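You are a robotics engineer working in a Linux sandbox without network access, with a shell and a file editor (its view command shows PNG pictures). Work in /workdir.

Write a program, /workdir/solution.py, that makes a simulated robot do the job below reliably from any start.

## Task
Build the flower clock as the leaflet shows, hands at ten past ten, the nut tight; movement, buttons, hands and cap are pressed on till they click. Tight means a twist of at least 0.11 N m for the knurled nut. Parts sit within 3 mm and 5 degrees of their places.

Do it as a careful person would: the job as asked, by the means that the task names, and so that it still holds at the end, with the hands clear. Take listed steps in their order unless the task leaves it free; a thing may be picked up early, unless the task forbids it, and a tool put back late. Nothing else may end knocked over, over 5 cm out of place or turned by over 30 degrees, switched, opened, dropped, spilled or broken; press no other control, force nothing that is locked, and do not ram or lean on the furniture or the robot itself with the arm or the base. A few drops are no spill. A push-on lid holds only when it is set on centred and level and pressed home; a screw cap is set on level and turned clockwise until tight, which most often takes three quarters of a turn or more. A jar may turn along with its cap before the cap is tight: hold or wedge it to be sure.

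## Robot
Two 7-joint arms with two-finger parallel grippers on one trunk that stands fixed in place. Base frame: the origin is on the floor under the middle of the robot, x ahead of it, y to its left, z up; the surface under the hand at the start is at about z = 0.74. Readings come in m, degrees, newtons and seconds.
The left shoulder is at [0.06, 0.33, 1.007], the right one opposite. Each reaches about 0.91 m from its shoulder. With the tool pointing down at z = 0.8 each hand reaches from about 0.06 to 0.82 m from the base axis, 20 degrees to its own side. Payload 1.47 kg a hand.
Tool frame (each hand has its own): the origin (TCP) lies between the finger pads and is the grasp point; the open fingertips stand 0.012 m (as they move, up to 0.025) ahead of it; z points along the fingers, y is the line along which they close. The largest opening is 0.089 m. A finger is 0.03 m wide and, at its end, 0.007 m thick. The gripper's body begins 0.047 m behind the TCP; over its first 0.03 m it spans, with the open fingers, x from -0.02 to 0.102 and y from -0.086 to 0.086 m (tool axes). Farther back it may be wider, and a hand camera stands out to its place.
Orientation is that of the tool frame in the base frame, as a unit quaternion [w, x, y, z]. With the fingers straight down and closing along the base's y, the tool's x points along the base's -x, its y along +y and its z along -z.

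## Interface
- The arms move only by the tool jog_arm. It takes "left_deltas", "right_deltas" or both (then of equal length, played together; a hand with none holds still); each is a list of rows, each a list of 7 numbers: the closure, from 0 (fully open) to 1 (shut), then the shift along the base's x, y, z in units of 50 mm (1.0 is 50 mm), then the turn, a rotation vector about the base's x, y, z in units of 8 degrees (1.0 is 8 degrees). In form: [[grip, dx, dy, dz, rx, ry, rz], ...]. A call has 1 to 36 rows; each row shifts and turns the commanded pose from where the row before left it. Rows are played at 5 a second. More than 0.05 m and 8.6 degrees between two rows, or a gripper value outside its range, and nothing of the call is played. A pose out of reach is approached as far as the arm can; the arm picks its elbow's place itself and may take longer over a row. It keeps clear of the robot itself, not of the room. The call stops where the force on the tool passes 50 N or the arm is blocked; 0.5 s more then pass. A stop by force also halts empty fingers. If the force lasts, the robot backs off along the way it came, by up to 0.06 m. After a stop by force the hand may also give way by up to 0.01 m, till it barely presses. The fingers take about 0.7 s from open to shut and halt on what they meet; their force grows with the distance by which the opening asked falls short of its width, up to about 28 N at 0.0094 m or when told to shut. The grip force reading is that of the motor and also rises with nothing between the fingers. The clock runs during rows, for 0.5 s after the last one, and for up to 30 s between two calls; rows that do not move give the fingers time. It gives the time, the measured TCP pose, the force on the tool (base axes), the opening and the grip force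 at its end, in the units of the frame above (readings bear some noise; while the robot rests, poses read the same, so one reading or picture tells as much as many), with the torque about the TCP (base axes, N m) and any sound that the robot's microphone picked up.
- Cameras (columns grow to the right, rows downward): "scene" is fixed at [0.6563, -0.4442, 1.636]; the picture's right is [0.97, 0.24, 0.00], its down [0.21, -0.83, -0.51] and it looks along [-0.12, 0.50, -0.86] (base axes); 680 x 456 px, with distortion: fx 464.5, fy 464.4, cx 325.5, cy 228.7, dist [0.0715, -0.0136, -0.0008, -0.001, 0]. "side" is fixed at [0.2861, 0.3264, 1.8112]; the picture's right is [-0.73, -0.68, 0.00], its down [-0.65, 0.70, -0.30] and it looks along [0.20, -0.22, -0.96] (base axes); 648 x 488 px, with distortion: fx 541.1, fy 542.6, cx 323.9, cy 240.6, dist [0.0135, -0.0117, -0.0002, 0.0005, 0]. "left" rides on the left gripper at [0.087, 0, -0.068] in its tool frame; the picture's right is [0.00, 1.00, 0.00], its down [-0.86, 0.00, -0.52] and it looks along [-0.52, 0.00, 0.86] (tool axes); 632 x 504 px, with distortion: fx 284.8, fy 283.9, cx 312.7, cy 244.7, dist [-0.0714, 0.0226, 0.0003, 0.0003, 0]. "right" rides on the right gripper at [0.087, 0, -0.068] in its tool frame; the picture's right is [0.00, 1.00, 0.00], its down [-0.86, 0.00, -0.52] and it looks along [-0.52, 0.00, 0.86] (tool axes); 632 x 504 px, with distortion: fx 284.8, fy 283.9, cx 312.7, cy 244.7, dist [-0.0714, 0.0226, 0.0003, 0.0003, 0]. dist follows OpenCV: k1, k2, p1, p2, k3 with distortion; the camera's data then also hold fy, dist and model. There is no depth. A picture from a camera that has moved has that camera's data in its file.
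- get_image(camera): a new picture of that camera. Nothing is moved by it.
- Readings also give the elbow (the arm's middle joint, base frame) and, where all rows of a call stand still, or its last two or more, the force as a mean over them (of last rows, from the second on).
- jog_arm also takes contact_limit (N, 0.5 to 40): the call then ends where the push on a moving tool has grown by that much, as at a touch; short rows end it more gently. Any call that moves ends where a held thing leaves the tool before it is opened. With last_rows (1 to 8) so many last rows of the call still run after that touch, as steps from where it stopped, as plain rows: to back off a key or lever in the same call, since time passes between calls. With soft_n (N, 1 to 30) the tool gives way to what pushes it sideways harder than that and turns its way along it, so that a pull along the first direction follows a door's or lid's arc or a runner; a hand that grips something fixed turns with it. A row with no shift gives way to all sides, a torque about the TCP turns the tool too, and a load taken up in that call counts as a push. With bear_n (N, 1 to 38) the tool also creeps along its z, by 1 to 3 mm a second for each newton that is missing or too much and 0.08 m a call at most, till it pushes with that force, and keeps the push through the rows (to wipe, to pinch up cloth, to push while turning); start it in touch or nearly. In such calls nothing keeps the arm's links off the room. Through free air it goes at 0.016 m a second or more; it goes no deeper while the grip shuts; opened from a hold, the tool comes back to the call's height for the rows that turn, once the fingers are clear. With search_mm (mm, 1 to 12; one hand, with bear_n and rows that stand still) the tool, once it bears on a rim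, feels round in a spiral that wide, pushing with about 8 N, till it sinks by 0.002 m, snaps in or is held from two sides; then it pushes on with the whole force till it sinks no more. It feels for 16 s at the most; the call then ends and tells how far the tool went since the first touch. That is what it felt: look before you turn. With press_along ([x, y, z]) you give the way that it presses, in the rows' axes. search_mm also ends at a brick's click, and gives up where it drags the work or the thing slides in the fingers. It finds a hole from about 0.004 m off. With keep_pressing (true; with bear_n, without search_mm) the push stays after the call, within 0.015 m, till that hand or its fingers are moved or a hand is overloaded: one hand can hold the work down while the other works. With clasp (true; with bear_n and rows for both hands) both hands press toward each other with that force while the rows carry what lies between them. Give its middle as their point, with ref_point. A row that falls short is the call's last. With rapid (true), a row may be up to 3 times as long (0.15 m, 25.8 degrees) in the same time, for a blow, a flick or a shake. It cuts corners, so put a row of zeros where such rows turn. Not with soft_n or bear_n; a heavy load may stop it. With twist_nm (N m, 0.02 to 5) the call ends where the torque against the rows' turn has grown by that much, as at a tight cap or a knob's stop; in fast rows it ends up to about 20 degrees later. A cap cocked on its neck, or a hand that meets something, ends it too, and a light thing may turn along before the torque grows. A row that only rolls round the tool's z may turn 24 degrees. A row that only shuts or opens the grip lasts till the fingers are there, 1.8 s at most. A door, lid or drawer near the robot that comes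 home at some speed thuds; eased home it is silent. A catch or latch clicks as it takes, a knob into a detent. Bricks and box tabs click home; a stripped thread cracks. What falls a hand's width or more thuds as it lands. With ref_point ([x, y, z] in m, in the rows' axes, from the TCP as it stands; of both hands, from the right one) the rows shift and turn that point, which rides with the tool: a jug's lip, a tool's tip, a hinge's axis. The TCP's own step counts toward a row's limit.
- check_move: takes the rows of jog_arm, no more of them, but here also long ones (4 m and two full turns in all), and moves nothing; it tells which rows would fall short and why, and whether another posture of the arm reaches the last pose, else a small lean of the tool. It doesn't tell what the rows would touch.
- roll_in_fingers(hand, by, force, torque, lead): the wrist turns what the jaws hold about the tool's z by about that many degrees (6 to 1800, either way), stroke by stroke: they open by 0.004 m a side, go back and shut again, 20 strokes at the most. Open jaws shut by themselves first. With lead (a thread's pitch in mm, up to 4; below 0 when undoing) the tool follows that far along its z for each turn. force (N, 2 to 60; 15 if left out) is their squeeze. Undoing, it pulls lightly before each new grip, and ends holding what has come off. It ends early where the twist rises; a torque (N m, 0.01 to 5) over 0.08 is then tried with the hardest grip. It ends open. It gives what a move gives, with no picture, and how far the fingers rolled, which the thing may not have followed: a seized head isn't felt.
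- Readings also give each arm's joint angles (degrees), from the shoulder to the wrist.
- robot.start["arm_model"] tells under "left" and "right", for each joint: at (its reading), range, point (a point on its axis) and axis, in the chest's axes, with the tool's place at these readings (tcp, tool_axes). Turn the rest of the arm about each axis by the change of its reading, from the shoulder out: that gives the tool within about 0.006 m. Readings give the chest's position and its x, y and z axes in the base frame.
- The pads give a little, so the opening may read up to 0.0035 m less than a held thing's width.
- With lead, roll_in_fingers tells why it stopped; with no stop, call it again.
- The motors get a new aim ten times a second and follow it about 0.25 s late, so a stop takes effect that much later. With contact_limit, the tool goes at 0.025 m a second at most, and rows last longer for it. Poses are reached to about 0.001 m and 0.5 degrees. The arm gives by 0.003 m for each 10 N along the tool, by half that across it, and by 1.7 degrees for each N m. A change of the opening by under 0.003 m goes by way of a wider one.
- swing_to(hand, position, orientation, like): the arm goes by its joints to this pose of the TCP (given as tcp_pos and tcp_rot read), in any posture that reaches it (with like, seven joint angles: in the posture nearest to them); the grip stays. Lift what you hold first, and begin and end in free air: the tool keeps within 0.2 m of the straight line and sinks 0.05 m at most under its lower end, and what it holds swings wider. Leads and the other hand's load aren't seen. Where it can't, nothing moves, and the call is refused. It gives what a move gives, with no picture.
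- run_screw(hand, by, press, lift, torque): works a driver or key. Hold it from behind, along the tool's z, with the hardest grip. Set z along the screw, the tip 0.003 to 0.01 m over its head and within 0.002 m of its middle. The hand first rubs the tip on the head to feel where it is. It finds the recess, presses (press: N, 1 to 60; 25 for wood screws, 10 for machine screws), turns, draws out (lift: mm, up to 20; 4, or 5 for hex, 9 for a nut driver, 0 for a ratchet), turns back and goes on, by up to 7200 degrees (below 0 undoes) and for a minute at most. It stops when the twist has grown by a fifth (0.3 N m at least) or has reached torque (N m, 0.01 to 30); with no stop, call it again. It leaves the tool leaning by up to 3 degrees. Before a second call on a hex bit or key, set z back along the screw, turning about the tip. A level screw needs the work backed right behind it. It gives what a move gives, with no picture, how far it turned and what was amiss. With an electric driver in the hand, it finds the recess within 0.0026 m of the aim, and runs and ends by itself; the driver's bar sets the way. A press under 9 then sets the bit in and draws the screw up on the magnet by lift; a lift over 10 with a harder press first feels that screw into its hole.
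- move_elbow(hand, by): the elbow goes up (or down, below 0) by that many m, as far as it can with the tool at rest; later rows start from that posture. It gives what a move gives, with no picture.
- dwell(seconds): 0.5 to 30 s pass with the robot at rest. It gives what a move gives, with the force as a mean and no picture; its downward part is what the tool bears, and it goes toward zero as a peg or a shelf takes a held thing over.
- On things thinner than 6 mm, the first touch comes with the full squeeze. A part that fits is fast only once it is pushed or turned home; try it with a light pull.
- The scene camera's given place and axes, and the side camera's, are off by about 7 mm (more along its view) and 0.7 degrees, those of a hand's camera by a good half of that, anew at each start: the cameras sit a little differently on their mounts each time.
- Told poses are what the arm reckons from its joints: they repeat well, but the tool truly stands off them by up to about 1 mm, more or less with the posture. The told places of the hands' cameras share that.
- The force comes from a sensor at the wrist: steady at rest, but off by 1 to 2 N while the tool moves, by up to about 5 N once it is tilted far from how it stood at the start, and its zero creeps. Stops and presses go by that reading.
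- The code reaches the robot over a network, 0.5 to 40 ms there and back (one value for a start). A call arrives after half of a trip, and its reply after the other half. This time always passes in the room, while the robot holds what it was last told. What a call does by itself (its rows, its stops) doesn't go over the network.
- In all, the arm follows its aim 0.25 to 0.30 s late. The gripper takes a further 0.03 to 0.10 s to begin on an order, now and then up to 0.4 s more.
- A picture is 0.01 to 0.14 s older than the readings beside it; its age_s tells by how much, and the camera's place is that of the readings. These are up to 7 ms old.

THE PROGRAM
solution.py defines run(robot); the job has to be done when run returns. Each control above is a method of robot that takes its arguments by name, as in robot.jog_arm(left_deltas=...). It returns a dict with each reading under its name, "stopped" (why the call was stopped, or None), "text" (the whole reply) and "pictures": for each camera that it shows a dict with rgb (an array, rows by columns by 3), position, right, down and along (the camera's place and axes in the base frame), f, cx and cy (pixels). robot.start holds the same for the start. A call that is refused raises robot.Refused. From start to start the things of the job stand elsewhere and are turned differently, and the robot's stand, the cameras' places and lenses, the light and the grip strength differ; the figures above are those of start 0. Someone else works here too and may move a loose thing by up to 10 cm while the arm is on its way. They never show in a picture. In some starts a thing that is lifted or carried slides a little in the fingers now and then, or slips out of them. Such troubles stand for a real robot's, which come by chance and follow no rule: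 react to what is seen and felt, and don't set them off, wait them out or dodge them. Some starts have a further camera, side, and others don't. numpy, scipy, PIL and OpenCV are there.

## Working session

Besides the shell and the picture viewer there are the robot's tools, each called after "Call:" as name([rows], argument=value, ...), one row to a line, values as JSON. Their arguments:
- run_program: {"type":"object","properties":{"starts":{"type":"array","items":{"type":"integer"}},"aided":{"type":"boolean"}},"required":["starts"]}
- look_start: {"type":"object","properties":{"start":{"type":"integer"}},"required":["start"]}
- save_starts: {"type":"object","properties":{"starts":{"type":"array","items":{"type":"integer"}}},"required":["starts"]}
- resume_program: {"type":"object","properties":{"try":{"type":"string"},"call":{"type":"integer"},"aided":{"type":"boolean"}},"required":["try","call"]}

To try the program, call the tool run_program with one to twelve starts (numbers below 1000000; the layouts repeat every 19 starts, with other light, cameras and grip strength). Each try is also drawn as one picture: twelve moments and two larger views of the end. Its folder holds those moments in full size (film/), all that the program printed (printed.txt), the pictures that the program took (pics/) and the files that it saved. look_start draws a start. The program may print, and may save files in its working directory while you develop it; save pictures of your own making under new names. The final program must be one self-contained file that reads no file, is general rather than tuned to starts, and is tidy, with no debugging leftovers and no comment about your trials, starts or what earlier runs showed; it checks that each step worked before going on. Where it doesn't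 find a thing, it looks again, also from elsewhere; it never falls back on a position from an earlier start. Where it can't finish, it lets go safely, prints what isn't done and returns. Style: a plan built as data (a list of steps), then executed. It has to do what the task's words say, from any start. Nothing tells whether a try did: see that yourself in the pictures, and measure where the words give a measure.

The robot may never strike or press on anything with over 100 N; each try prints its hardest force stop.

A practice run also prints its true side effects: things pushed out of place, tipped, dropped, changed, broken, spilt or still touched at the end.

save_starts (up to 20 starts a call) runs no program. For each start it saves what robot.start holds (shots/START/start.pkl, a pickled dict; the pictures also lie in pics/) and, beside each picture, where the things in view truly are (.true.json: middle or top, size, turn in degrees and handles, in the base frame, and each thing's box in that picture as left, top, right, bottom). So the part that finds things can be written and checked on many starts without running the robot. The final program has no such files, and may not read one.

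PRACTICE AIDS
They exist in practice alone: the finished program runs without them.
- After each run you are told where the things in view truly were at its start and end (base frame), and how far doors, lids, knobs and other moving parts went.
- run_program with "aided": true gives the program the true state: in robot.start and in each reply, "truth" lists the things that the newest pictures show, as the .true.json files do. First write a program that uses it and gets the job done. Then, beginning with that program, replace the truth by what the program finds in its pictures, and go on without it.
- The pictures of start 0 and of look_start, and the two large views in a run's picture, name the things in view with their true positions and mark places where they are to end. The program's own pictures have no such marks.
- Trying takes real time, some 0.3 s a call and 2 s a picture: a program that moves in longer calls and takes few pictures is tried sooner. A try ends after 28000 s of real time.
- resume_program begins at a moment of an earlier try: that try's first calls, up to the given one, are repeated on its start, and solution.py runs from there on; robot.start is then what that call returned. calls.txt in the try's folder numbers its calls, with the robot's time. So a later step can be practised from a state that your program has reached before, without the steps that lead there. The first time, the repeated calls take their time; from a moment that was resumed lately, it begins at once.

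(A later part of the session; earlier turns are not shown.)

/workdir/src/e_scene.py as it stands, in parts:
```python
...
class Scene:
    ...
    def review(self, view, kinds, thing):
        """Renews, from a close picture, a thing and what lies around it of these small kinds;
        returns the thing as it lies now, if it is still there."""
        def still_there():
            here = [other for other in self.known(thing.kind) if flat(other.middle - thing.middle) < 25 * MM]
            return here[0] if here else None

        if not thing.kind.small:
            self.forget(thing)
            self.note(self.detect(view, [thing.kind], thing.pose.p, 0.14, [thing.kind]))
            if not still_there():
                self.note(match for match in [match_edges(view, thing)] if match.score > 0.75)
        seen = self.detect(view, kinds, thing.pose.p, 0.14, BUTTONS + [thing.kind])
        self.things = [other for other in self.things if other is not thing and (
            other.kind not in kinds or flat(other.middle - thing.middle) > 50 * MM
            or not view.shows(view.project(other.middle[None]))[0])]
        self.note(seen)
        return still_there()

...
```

```bash
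cd /workdir; sed -n 331,606p src/h_builder.py; cat src/i_plan.py
```

```text
        elif by_touch:
            arm.move(grasp.tool)
        missed = grasp.tool.p - arm.pose.p
        missed[2] *= not by_touch or abs(missed[2]) > 1.5 * MM
        arm.close_on(Load(load.kind, grip, load.pose.shifted(grasp.tool.R.T @ missed * (1, 0, 1))))
        arm.sounds.clear()
        self.bad_grasps.pop()
        self.scene.forget(thing)

    def release(self):
        arm = self.arm
        arm.open_to(arm.load.grip.width + 7 * MM)

    def set_down(self):
        """Leaves the held part at a spot that is seen to be free."""
        arm, load, self.offered = self.arm, self.arm.load, False
        self.set_downs += 1
        for _ in range(3):
            options = Planner(self.scene).set_downs(arm, load)
            options = [(cost + abs(arm.spin_to(tool)) / 50, tool) for cost, tool in options]
            tool = cheapest(options, "no place is free")[1]
            self.go(tool)
            self.note_small_things(arm.look())
            if all(flat(thing.middle - tool(load.pose.p)) > 40 * MM for thing in self.scene.things):
                break
        arm.move(tool.shifted(UP * 20 * MM))
        arm.feel(-UP * 26 * MM, step=3 * MM)
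        thing = Thing(load.kind, arm.pose * load.pose, score=2.0)
        thing.pose = thing.pose.levelled() if thing.pose.tilt < 45 else thing.pose
        self.release()
        self.scene.things.append(thing)

    # ------------------------------------------------------------ fitting them

    def gap(self, target):
        """How high the held part is over its place on the clock."""
        return (self.arm.pose * self.arm.load.pose).p[2] - (self.scene.clock.pose * target).p[2]

    def line_up(self, target, within):
        """Moves the held part, at its height, till the camera shows it nearly over its place; returns the shift
        that is still to be made."""
        arm, kind = self.arm, self.arm.load.kind
        for last in (False, False, True):
            view = arm.look()
            if not self.see_load(view):
                raise Trouble(f"the {kind.name} has slid in the fingers")
            if kind is not DIAL and not self.see_clock(view):
                raise Trouble("the clock is not where it was")
            place, held = self.scene.clock.pose * target, arm.pose * arm.load.pose
            shift, rotation = (place.p - held.p) * (1, 1, 0), turn_of(place.R @ held.R.T)
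            rotation *= np.linalg.norm(rotation) > (2 if kind.round else 1.3 if kind.small else 0.8)
            if last or flat(shift) < within and not rotation.any():
                return shift
            arm.move(held.nudged(np.r_[shift, rotation]) * arm.load.pose.inverse())

    def fitting(self, step, arm, load):
        """The pose in which an arm best puts its load on, and the load's place on the clock then."""
        def effort(tool):
            return abs(arm.roll_at(tool) * arm.side - 120) / 15 if step.kind is NUT else abs(arm.spin_to(tool)) / 50
        options = Planner(self.scene).fittings(arm, load, step.seat)
        return cheapest(((cost + effort(tool), tool, target) for cost, tool, target in options),
                        f"the place of the {step.name} cannot be reached")[1:]

    def bring(self, step):
        """Brings the held part to just over the start of its close fit; returns its place on the clock."""
        arm = self.arm
        tool, target = self.fitting(step, arm, arm.load)
        self.offered = True
        self.go(tool)
        aside = self.line_up(target, 6 * MM)
        if arm.feel(-UP * (self.gap(target) - step.entry - 2.5 * MM), step=5 * MM, aside=aside):
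            arm.shift(UP * 3 * MM)
        return target

    def lower(self, step, target):
        """Lowers the held part till it rests on its seat, feeling round for the way if it rests too high."""
        arm = self.arm

        def settles(aside=None):
            tips = arm.pose(finger_points(arm.width, 0))[:, 2].min()
            rest = step.rest + max((arm.pose * arm.load.pose).p[2] - tips, 0)
            if not arm.clicked and not arm.feel(-UP * (self.gap(target) - rest + 5 * MM), step.touch, aside=aside):
                raise Trouble(f"nothing was felt under the {step.name}")
            return arm.clicked or self.gap(target) < rest + max(2 * MM, (step.entry - rest) / 2)

        for radius in WIGGLES:
            aside = self.line_up(target, 1.2 * MM)
            if arm.load.grip.gentle:
                arm.shift(aside + UP * (step.entry + 2.5 * MM - self.gap(target)))
                arm.weave(radius, 3.5, petals=12, sink=0.4 * MM)
            elif settles(aside):
                return
            else:
                arm.wiggle(radius, min(step.touch, 3))
            if settles():
                return
            if arm.caught():
                break
        raise Trouble(f"the {step.name} would not go on")

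    def lay(self, step, target):
        """Nothing is to be done: the part rests on its seat."""

    def press(self, step, target):
        """Presses the part home till it clicks, or till a pull shows it to be fast. Where it does neither,
        the fingertips may be standing on the clock, and they take a higher grip."""
        arm = self.arm
        for attempt, rub in enumerate(WIGGLES[:3]):
            if attempt:
                arm.grip_higher(1.2 * MM)
            for share in (0.5, 1.0, 1.5):
                if share > 1 and not arm.clicked:
                    arm.wiggle(rub, 3)
                if not arm.clicked:
                    arm.feel(arm.downward * (2 * GIVE * share * step.force + 2 * MM), share * step.force)
            if arm.clicked or arm.caught():
                return
        raise Trouble(f"the {step.name} did not click")

    def screw(self, step, target):
        """Runs the nut down stroke by stroke, leaning on it so that the case cannot turn along, and tightens it."""
        arm = self.arm
        for _ in range(16):
            arm.shift(arm.downward * GIVE * step.force)
            stroke = arm.rows(rotation=-UP * (WRIST_RANGE + arm.side * arm.roll), turn_step=20)
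            tight = arm.play(stroke, twist_nm=0.06) and self.tighten(step)
            arm.ease()
            if tight:
                return
            self.regrip(target)
        raise Trouble("the nut did not come tight")

    def tighten(self, step):
        """Turns in small steps till the twist is enough; gives up if the wrist's range ends or the twist fades."""
        arm, twists = self.arm, []
        while arm.side * arm.roll > -WRIST_RANGE - 10 and len(twists) < 24:
            slipping = len(twists) > 3 and 0.07 < twists[-1] < twists[-4] + 0.02
            wanted = 2.5 * step.force if slipping else 1.5 * step.force
            arm.shift(arm.downward * GIVE * max(wanted - (arm.push - arm.free_push), 0))
            arm.play(arm.rows(rotation=-UP * 5, turn_step=3) + arm.rows() * 4)
            twists.append(arm.twist - arm.free_twist)
            if twists[-1] > TIGHT and np.mean(twists[-2:]) > 0.8 * TIGHT:
                return True
            if len(twists) > 4 and max(twists[-4:]) < 0.05:
                break
        return False

    def regrip(self, target):
        """Lets the nut go, winds the wrist back, and grips the nut again on its axis."""
        arm, grip = self.arm, self.arm.load.grip
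        arm.open_to(grip.width + 10 * MM)
        arm.play(arm.rows(rotation=UP * (WRIST_RANGE - arm.side * arm.roll), turn_step=23) + arm.rows() * 2)
        nut = self.scene.clock.pose * target
        if not self.see_clock(arm.look(), [nut(solid * (1, 1, 1.6)) for solid in NUT.body]):
            raise Trouble("the clock is not where it was")
        nut = self.scene.clock.pose * target
        tool = Pose(nut.p + UP * (grip.clearance + tip_reach(grip.width)), pointing_down(tool_yaw(arm.pose)))
        arm.move(tool)
        arm.close_on(Load(NUT, grip, tool.inverse() * nut))

    # ------------------------------------------------------------ checking

    def seen_at(self, view, step, height):
        """The step's part as a picture shows it at about a height over its seat."""
        clock, kind = self.scene.clock, step.kind
        place = (clock.pose * step.seat).shifted(UP * height)
        behind = [solid for solid in clock.body if solid[:, 2].max() > place.p[2] + kind.height + 1 * MM]
        spread = [0.5 * MM, 0.5 * MM, 2 * MM, 0.01, 0.01, 0.01 if kind.round else 4]
        reaches = (4, 3, 2, 1.5) if kind.small else (8, 5, 3, 2, 1.5)
        place = roughly(view, kind.shape, kind.swivelled(place), 2, behind)[0] if kind.swivel else place
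        return judge(view, kind, Fit([view], kind.shape, place, spread, behind=behind, reaches=reaches), behind)

    def on_seat(self, step, heights=(0,)):
        """The step's part, if it is seen on its seat or at one of the heights over it."""
        arm, clock = self.arm, self.scene.clock
        for turned in (0, 70, 70):
            place = clock.pose * step.seat
            spin = -turned * arm.side * np.sign(arm.roll)
            self.go(Pose(place.p if turned else arm.pose.p, turn(UP * spin) @ arm.pose.R))
            view = arm.look()
            if step.kind is DIAL or self.see_clock(view, [place(solid) for solid in step.kind.body]):
                seen = best_of(self.seen_at(view, step, height) for height in heights)
                enough = 0.6 if step.kind in (NUT, BRASS_WASHER) else 0.75 * FOUND
                slack = 8 * MM if step.kind is DIAL else 2.5 * MM      # the case may have shifted unseen under the dial
                if seen.score > enough and flat(seen.pose.p - (clock.pose * step.seat).p) < slack:
                    return seen
        return None

    def confirm(self, step, seen):
        """Whether the step's part, as seen, is in its place; if so, it is taken for a part of the clock."""
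        if seen is None:
            return False
        miss, loose = (self.scene.clock.pose * step.seat).inverse() * seen.pose, step.fasten is Builder.lay
        if loose and abs(miss.p[2]) > 3.5 * MM or abs(miss.yaw) > (3 if loose else 5):
            return False
        self.add_to_clock(step.kind, seen.pose if step.kind is DIAL else seen.pose * Pose(-miss.p))
        return True

    def add_to_clock(self, kind, pose):
        clock = self.scene.clock
        if kind is DIAL:
            below = pose.inverse() * Pose((*pose.p[:2], clock.pose.p[2]), clock.pose.R)
            self.fitted = [(CASE, below)] + [(part, below * seat) for part, seat in self.fitted]
            self.base, clock.pose = DIAL, pose
        else:
            self.fitted.append((kind, clock.pose.inverse() * pose))
        clock.kind = assembly(self.base, self.fitted)
        self.loose.remove(kind)
        self.scene.things = [thing for thing in self.scene.things if thing.kind in self.loose]

    def let_go(self):
        """Leaves what the hand holds at a free spot, or where it is if it is fast there, and raises the hand."""
        arm = self.arm
        if arm.load and not arm.caught():
            self.set_down()
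        arm.open_to(min(arm.width + 8 * MM, OPEN))
        self.go(arm.pose)

    def take_in_place(self, step, thing):
        """Grips the step's part where it was left, on or over its seat."""
        planner = Planner(self.scene)
        options = planner.grasps(self.arm, thing, step.kind.grip)
        grasp = cheapest(options, f"the {step.name} cannot be reached")[1]
        self.grasp(thing, grasp)

    def over_seat(self, step):
        """An arm and a pose from which it sees the step's seat."""
        place = self.scene.clock.pose * step.seat
        options = [(arm.strain(tool) + 3 * (arm is not self.arm), arm, tool)
                   for arm in (self.left, self.right) for lean in (0, 24)
                   for tool in [Pose(place.p, pointing_down(azimuth(place.p - arm.shoulder) + 180, lean))]]
        return cheapest(options, f"the place of the {step.name} cannot be reached")[1:]

    def carry_out(self, step):
        """Does one step, in several attempts if need be; tells whether it is done."""
        fast, self.offered, self.searches, self.set_downs = False, False, 0, 0
        for attempt in range(8):
            if self.searches == len(SEARCH_ROLLS):
                break
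            try:
                seen = None
                if attempt:
                    self.let_go()
                    overview = self.find_clock()
                    if self.offered:
                        self.look_from(*self.over_seat(step))
                        seen = self.on_seat(step, np.arange(0, 21, 4) * MM)
                    if fast and self.confirm(step, seen):
                        return True
                    if not seen:
                        self.note_small_things(overview)
                fast, target = step.fasten is Builder.lay, step.seat
                if seen:
                    self.take_in_place(step, seen)
                else:
                    self.take(step)
                    target = self.bring(step)
                self.lower(step, target)
                step.fasten(self, step, target)
                fast = True
                self.release()
                if self.confirm(step, self.on_seat(step)):
                    return True
                print(f"{step.name}: it is not seen in its place")
            except self.mishaps as trouble:
                print(f"{step.name}: {trouble}")
        return False

    def withdraw(self):
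        """Empties the hand and takes it clear of the work."""
        for _ in range(3):
            try:
                self.let_go()
                return self.park()
            except self.mishaps as trouble:
                print(trouble)


# ---------------------------------------------------------------- the plan

@dataclass
class Step:
    """One part to be fitted. Seats are given on the case until the dial is on, and on the dial after that."""
    name: str
    kind: Kind
    seat: Pose
    entry: float                # the height over the seat at which the part starts onto its close fit
    fasten: object              # the builder's method that makes it fast
    force: float = 0.0
    touch: float = 2.0          # the force at which lowering it ends
    rest: float = 0.0           # the height over the seat at which it then stands


def make_plan():
    """The steps of the leaflet, in its order."""
    def on_shaft(height, hour=0.0):
        return Pose.level(UP * height * MM, -30 * hour)

    buttons = [Step(f"{BUTTONS[hour % 4].name} at {hour or 12}", BUTTONS[hour % 4], Pose(on_dial(hour, PEG_CIRCLE)),
                    3.7 * MM, Builder.press, force=10, touch=4) for hour in range(12)]
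    return [
        Step("movement", MOVEMENT, on_shaft(9), 4.4 * MM, Builder.press, force=20, touch=3),
        Step("rubber washer", RUBBER_WASHER, on_shaft(23.1), 15.2 * MM, Builder.lay),
        Step("dial", DIAL, on_shaft(32), 19.8 * MM, Builder.lay, touch=2.5),
        Step("brass washer", BRASS_WASHER, on_shaft(0), 6.3 * MM, Builder.lay),
        Step("nut", NUT, on_shaft(1.8), 4.5 * MM, Builder.screw, force=8, rest=4.5 * MM),
        *buttons,
        Step("hour hand", HOUR_HAND, on_shaft(11, 10 + 10 / 60), 5 * MM, Builder.press, force=10, touch=3),
        Step("minute hand", MINUTE_HAND, on_shaft(16, 10 / 5), 5.5 * MM, Builder.press, force=10, touch=3),
        Step("cap", CAP, on_shaft(22), 5 * MM, Builder.press, force=10, touch=7),
    ]


def run(robot):
    plan = make_plan()
    builder = Builder(robot, plan)
    try:
        builder.survey()
        while plan and builder.carry_out(plan[0]):
            plan.pop(0)
    except builder.mishaps as trouble:
        print(trouble)
    builder.withdraw()
    print("Not done: " + ", ".join(step.name for step in plan) if plan else "The clock is built.")
```

```bash
cd /workdir; cp -r src v/src_pre032; sed -i 's/if match.score > 0.75)/if match.score > 0.62)/' src/e_scene.py; grep -n "match.score" src/e_scene.py; python build.py inject=4:.5,17:.3,18:.3,19:.6,0:.3,2:.3; sed -n 1,140p src/z_dev.py
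```

```text
356:                self.note(match for match in [match_edges(view, thing)] if match.score > 0.62)
2134 lines


# ================================================================ DEV ONLY
import pickle, io, zlib, base64, time, traceback, functools, sys
np.set_printoptions(precision=2, suppress=True, linewidth=250)
_ALLK = [DIAL, CASE, MOVEMENT, RUBBER_WASHER, BRASS_WASHER, NUT, CAP, HOUR_HAND, MINUTE_HAND] + BUTTONS
_IDS = {}
for _k in _ALLK:
    _IDS['K' + _k.name] = _k
    for _a in ('grip', 'carry'):
        if getattr(_k, _a): _IDS[_a + _k.name] = getattr(_k, _a)
for _i, _g in enumerate(MOVEMENT.edgewise): _IDS[f'edge{_i}'] = _g
for _k in _ALLK:
    if _k.round: _IDS['faces' + _k.name] = _k.edgewise[0]
    if _k.flatwise: _IDS['flat' + _k.name] = _k.flatwise[0]
_BYID = {id(v): k for k, v in _IDS.items()}
_CLS = {n: globals()[n] for n in ('Builder', 'Arm', 'Scene', 'Thing', 'Pose', 'Load', 'Grasp', 'Kind', 'Grip')}
class _P(pickle.Pickler):
    light = False
    def persistent_id(s, o):
        if isinstance(o, Tap): return 'robot'
        if isinstance(o, tuple) and o[:1] and o[0] is Trouble: return 'mishaps'
        if isinstance(o, type) and o.__name__ in _CLS: return 'C' + o.__name__
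        if s.light and isinstance(o, np.ndarray) and o.size > 100000: return 'big'
        return _BYID.get(id(o))
class _U(pickle.Unpickler):
    robot = big = None
    def persistent_load(s, k): return (Trouble, getattr(s.robot, 'Refused', Trouble), ValueError, cv2.error) if k == 'mishaps' else s.robot if k == 'robot' else s.big if k == 'big' else _CLS[k[1:]] if k[0] == 'C' else _IDS[k]
def dumps(o, light=False):
    f = io.BytesIO(); p = _P(f); p.light = light; p.dump(o); return zlib.compress(f.getvalue())
def loads(b, robot=None, big=None):
    u = _U(io.BytesIO(zlib.decompress(b))); u.robot = robot; u.big = big; return u.load()
_LOG = [None]
def log(*a):
    if _LOG[0]: print(*a, file=_LOG[0], flush=True)
def mm(p): return '(' + ' '.join(f'{x * 1000:.1f}' for x in p) + ')'
def ps(p): return f'{mm(p.p)} y{p.yaw:.1f} t{p.tilt:.1f}'
def where():
    f, out = sys._getframe(2), []
    while f:
        if f.f_code.co_name not in ('_co', 'play', 'call', 'wrapped', 'run', 'carry_out', '<module>') and f.f_globals is globals(): out.append(f.f_code.co_name)
        f = f.f_back
    return '.'.join(out[::-1][-4:])
class Tap:
    drop = None
    def __init__(s, robot, calls=0):
        s.r, s.start, s.Refused, s.calls, s.builder, s.t, s.pics = robot, robot.start, robot.Refused, calls, None, 0, 0
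    def __getattr__(s, name):
        def call(**k):
            if name == 'get_image' and s.builder: open(f'look{s.calls + 1}.z', 'wb').write(dumps(s.builder, True))
            s.calls += 1
            if name == 'jog_arm' and s.drop is not None and where().endswith('travel'):
                key = [x for x in k if x.endswith('deltas')][0]; rr = [list(x) for x in k[key]]
                n = int(s.drop * (len(rr) - 2)) + 4; rr = (rr + [[rr[0][0]] + [0] * 6 for _ in range(5)])[:min(n + 2, 36)]; n = len(rr) - 2; s.drop = None
                for x in rr[n:]: x[0] = max(1 - (s.builder.arm.width + .016) / OPEN, 0)
                k[key] = rr; log('   INJECT drop at row', n)
            try: r = getattr(s.r, name)(**k)
            except s.Refused as e:
                log(s.calls, name, 'REFUSED', e); raise
            h = k.get('hand') or k.get('camera') or ('left' if 'left_deltas' in k else 'right')
            s.t = r.get('time', s.t); s.pics += name == 'get_image'
            rows = np.array(k.get(h + '_deltas', np.zeros((0, 7))))
            what = f'{len(rows)}r d{mm(rows[:, 1:4].sum(0) * .05)} a{np.linalg.norm(rows[:, 4:].sum(0)) * 8:.0f}' if len(rows) else f'{name} #{s.pics}'
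            lim = {a: round(b, 2) if isinstance(b, float) else b for a, b in k.items() if not a.endswith('deltas') and name == 'jog_arm'}
            if name == 'get_image':
                log(s.calls, h[0], where(), what)
                if r.get('truth'):
                    s.truth = r['truth']; pickle.dump(r['truth'], open(f'truth{s.calls}.pk', 'wb'))
            else:
                log(f"{s.calls} {s.t:.0f}s {h[0]} {where()} {what} {lim or ''} -> {mm(r[h + '_tcp_pos'])} F{r[h + '_wrist_force']} Tz{r[h + '_ft_torque'][2]} w{r[h + '_gripper_width'] * 1000:.1f} g{r[h + '_grasp_force']} q{r[h + '_joint angles'][2]:.0f},{r[h + '_joint angles'][6]:.0f}", str(r.get('stopped') or '')[:60], r.get('heard') or '')
            return r
        return call
def spy(cls, name, tell):
    if not hasattr(cls, name): return
    f = getattr(cls, name)
    @functools.wraps(f)
    def wrapped(s, *a, **k):
        t = time.process_time()
        try: r = f(s, *a, **k)
        except Trouble as e:
            log(f'   {name}: TROUBLE {e}'); raise
        try: log(f'   {name} {time.process_time() - t:.1f}s:', tell(s, r, *a, **k))
        except Exception as e: log(f'   {name} (tell failed {e!r})')
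        return r
    setattr(cls, name, wrapped)
_LASTFIT = [None]
_fit_init = Fit.__init__
def _fi(s, *a, **k):
    _fit_init(s, *a, **k); _LASTFIT[0] = s
Fit.__init__ = _fi
def lf(): f = _LASTFIT[0]; return f'[sup {f.support:.2f} n{f.count} b{f.bloom:.2f}]'
def th(t): return t and f'{t.kind.name} {ps(t.pose)} s{t.score:.2f}'
def gs(g): return f'{g.arm.hand} {"grip" if g.load.grip is g.load.kind.grip else "CARRY"} {mm(g.tool.p)} yaw {wrap(tool_yaw(g.tool)):.0f} lean {180 - g.tool.tilt:.0f} in{mm(g.load.pose.p)} ground {g.on_ground} play {g.play}'
spy(Builder, 'see_clock', lambda s, r, *a, **k: f'{r} {ps(s.scene.clock.pose)} {lf()}')
spy(Builder, 'see_load', lambda s, r, v: f'{r} d{mm(s.arm.load.pose.p - s.arm.load.as_taken.p)} t{(s.arm.load.as_taken.inverse() * s.arm.load.pose).tilt:.1f} y{(s.arm.load.as_taken.inverse() * s.arm.load.pose).yaw:.1f} world {ps(v.tool * s.arm.load.pose)}')
spy(Builder, 'seen_at', lambda s, r, v, st, h: f'{th(r)} miss {ps((s.scene.clock.pose * st.seat).inverse() * r.pose)} {lf()}')
spy(Builder, 'inspect', lambda s, r, t, *a: f'{th(t)} -> {th(r)}')
spy(Builder, 'plan_grasp', lambda s, r, t, *a: f'{th(t)}: {r[1] and gs(r[1])}')
spy(Builder, 'calibrate', lambda s, r, arm, t: f'{th(t)} corr {mm(arm.correction.p)} {turn_of(arm.correction.R)}')
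spy(Builder, 'survey', lambda s, r: f'board {ps(s.scene.board)} leaflet {ps(s.scene.leaflet)} clock {ps(s.scene.clock.pose)}\n' + '\n'.join('      ' + th(t) for t in s.scene.things))
spy(Builder, 'gap', lambda s, r, t: f'{r * 1000:.1f} off {mm((s.arm.pose * s.arm.load.pose).p - (s.scene.clock.pose * t).p)}')
spy(Scene, 'locate_board', lambda s, r, *a: f'{ps(s.board)} {lf()}')
RESUME = None
INJECT = {}
_bring = Builder.bring
def _br(s, step):
    tap = s.left.robot; i = [p.name for p in make_plan()].index(step.name)
    rng = np.random.default_rng(int(abs(s.scene.board.p[:2]).sum() * 1e7) + i)
    if rng.random() < INJECT.pop(i, 0): tap.drop = rng.uniform(*INJECT.get('at', (0, 1))); print('inject', i, end=' ')
    return _bring(s, step)
Builder.bring = _br
UNTIL = 99
_carry = Builder.carry_out
def _co(s, step):
    tap = s.left.robot; i = [p.name for p in make_plan()].index(step.name)
    if i >= UNTIL: return False
    open(f'step{i}.z', 'wb').write(dumps((s, tap.calls, i)))
    log(f'=== step {i} {step.name} after call {tap.calls}'); t, c = tap.t, tap.calls
    r = _carry(s, step)
    _TIMES.append(f'{i}:{tap.t - t:.0f}' + ('' if r else '!'))
    return r
Builder.carry_out = _co
_TIMES = []
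_run, _plan, _binit, _survey = run, make_plan, Builder.__init__, Builder.survey
def run(robot):
    global make_plan
    import os
    _LOG[0] = open('log.txt', 'w'); tap = Tap(robot); t0 = time.time(); first = [0]
    def init(s, robot, plan):
        _binit(s, robot, plan); tap.builder = s
        if RESUME:
            b, tap.calls, i = loads(base64.b64decode(RESUME), tap)
            s.__dict__.update(b.__dict__); del plan[:i]
            if s.fitted: s.scene.clock.kind = assembly(s.base, s.fitted)
    Builder.__init__ = init
    if RESUME: Builder.survey = lambda s: None
    try: _run(tap)
    except Exception:
        print(traceback.format_exc()[-1200:]); log(traceback.format_exc())
    print(f'sim {tap.t:.0f}s real {time.time() - t0:.0f}s cpu {time.process_time():.0f}s calls {tap.calls} pics {tap.pics}', ' '.join(_TIMES))
```

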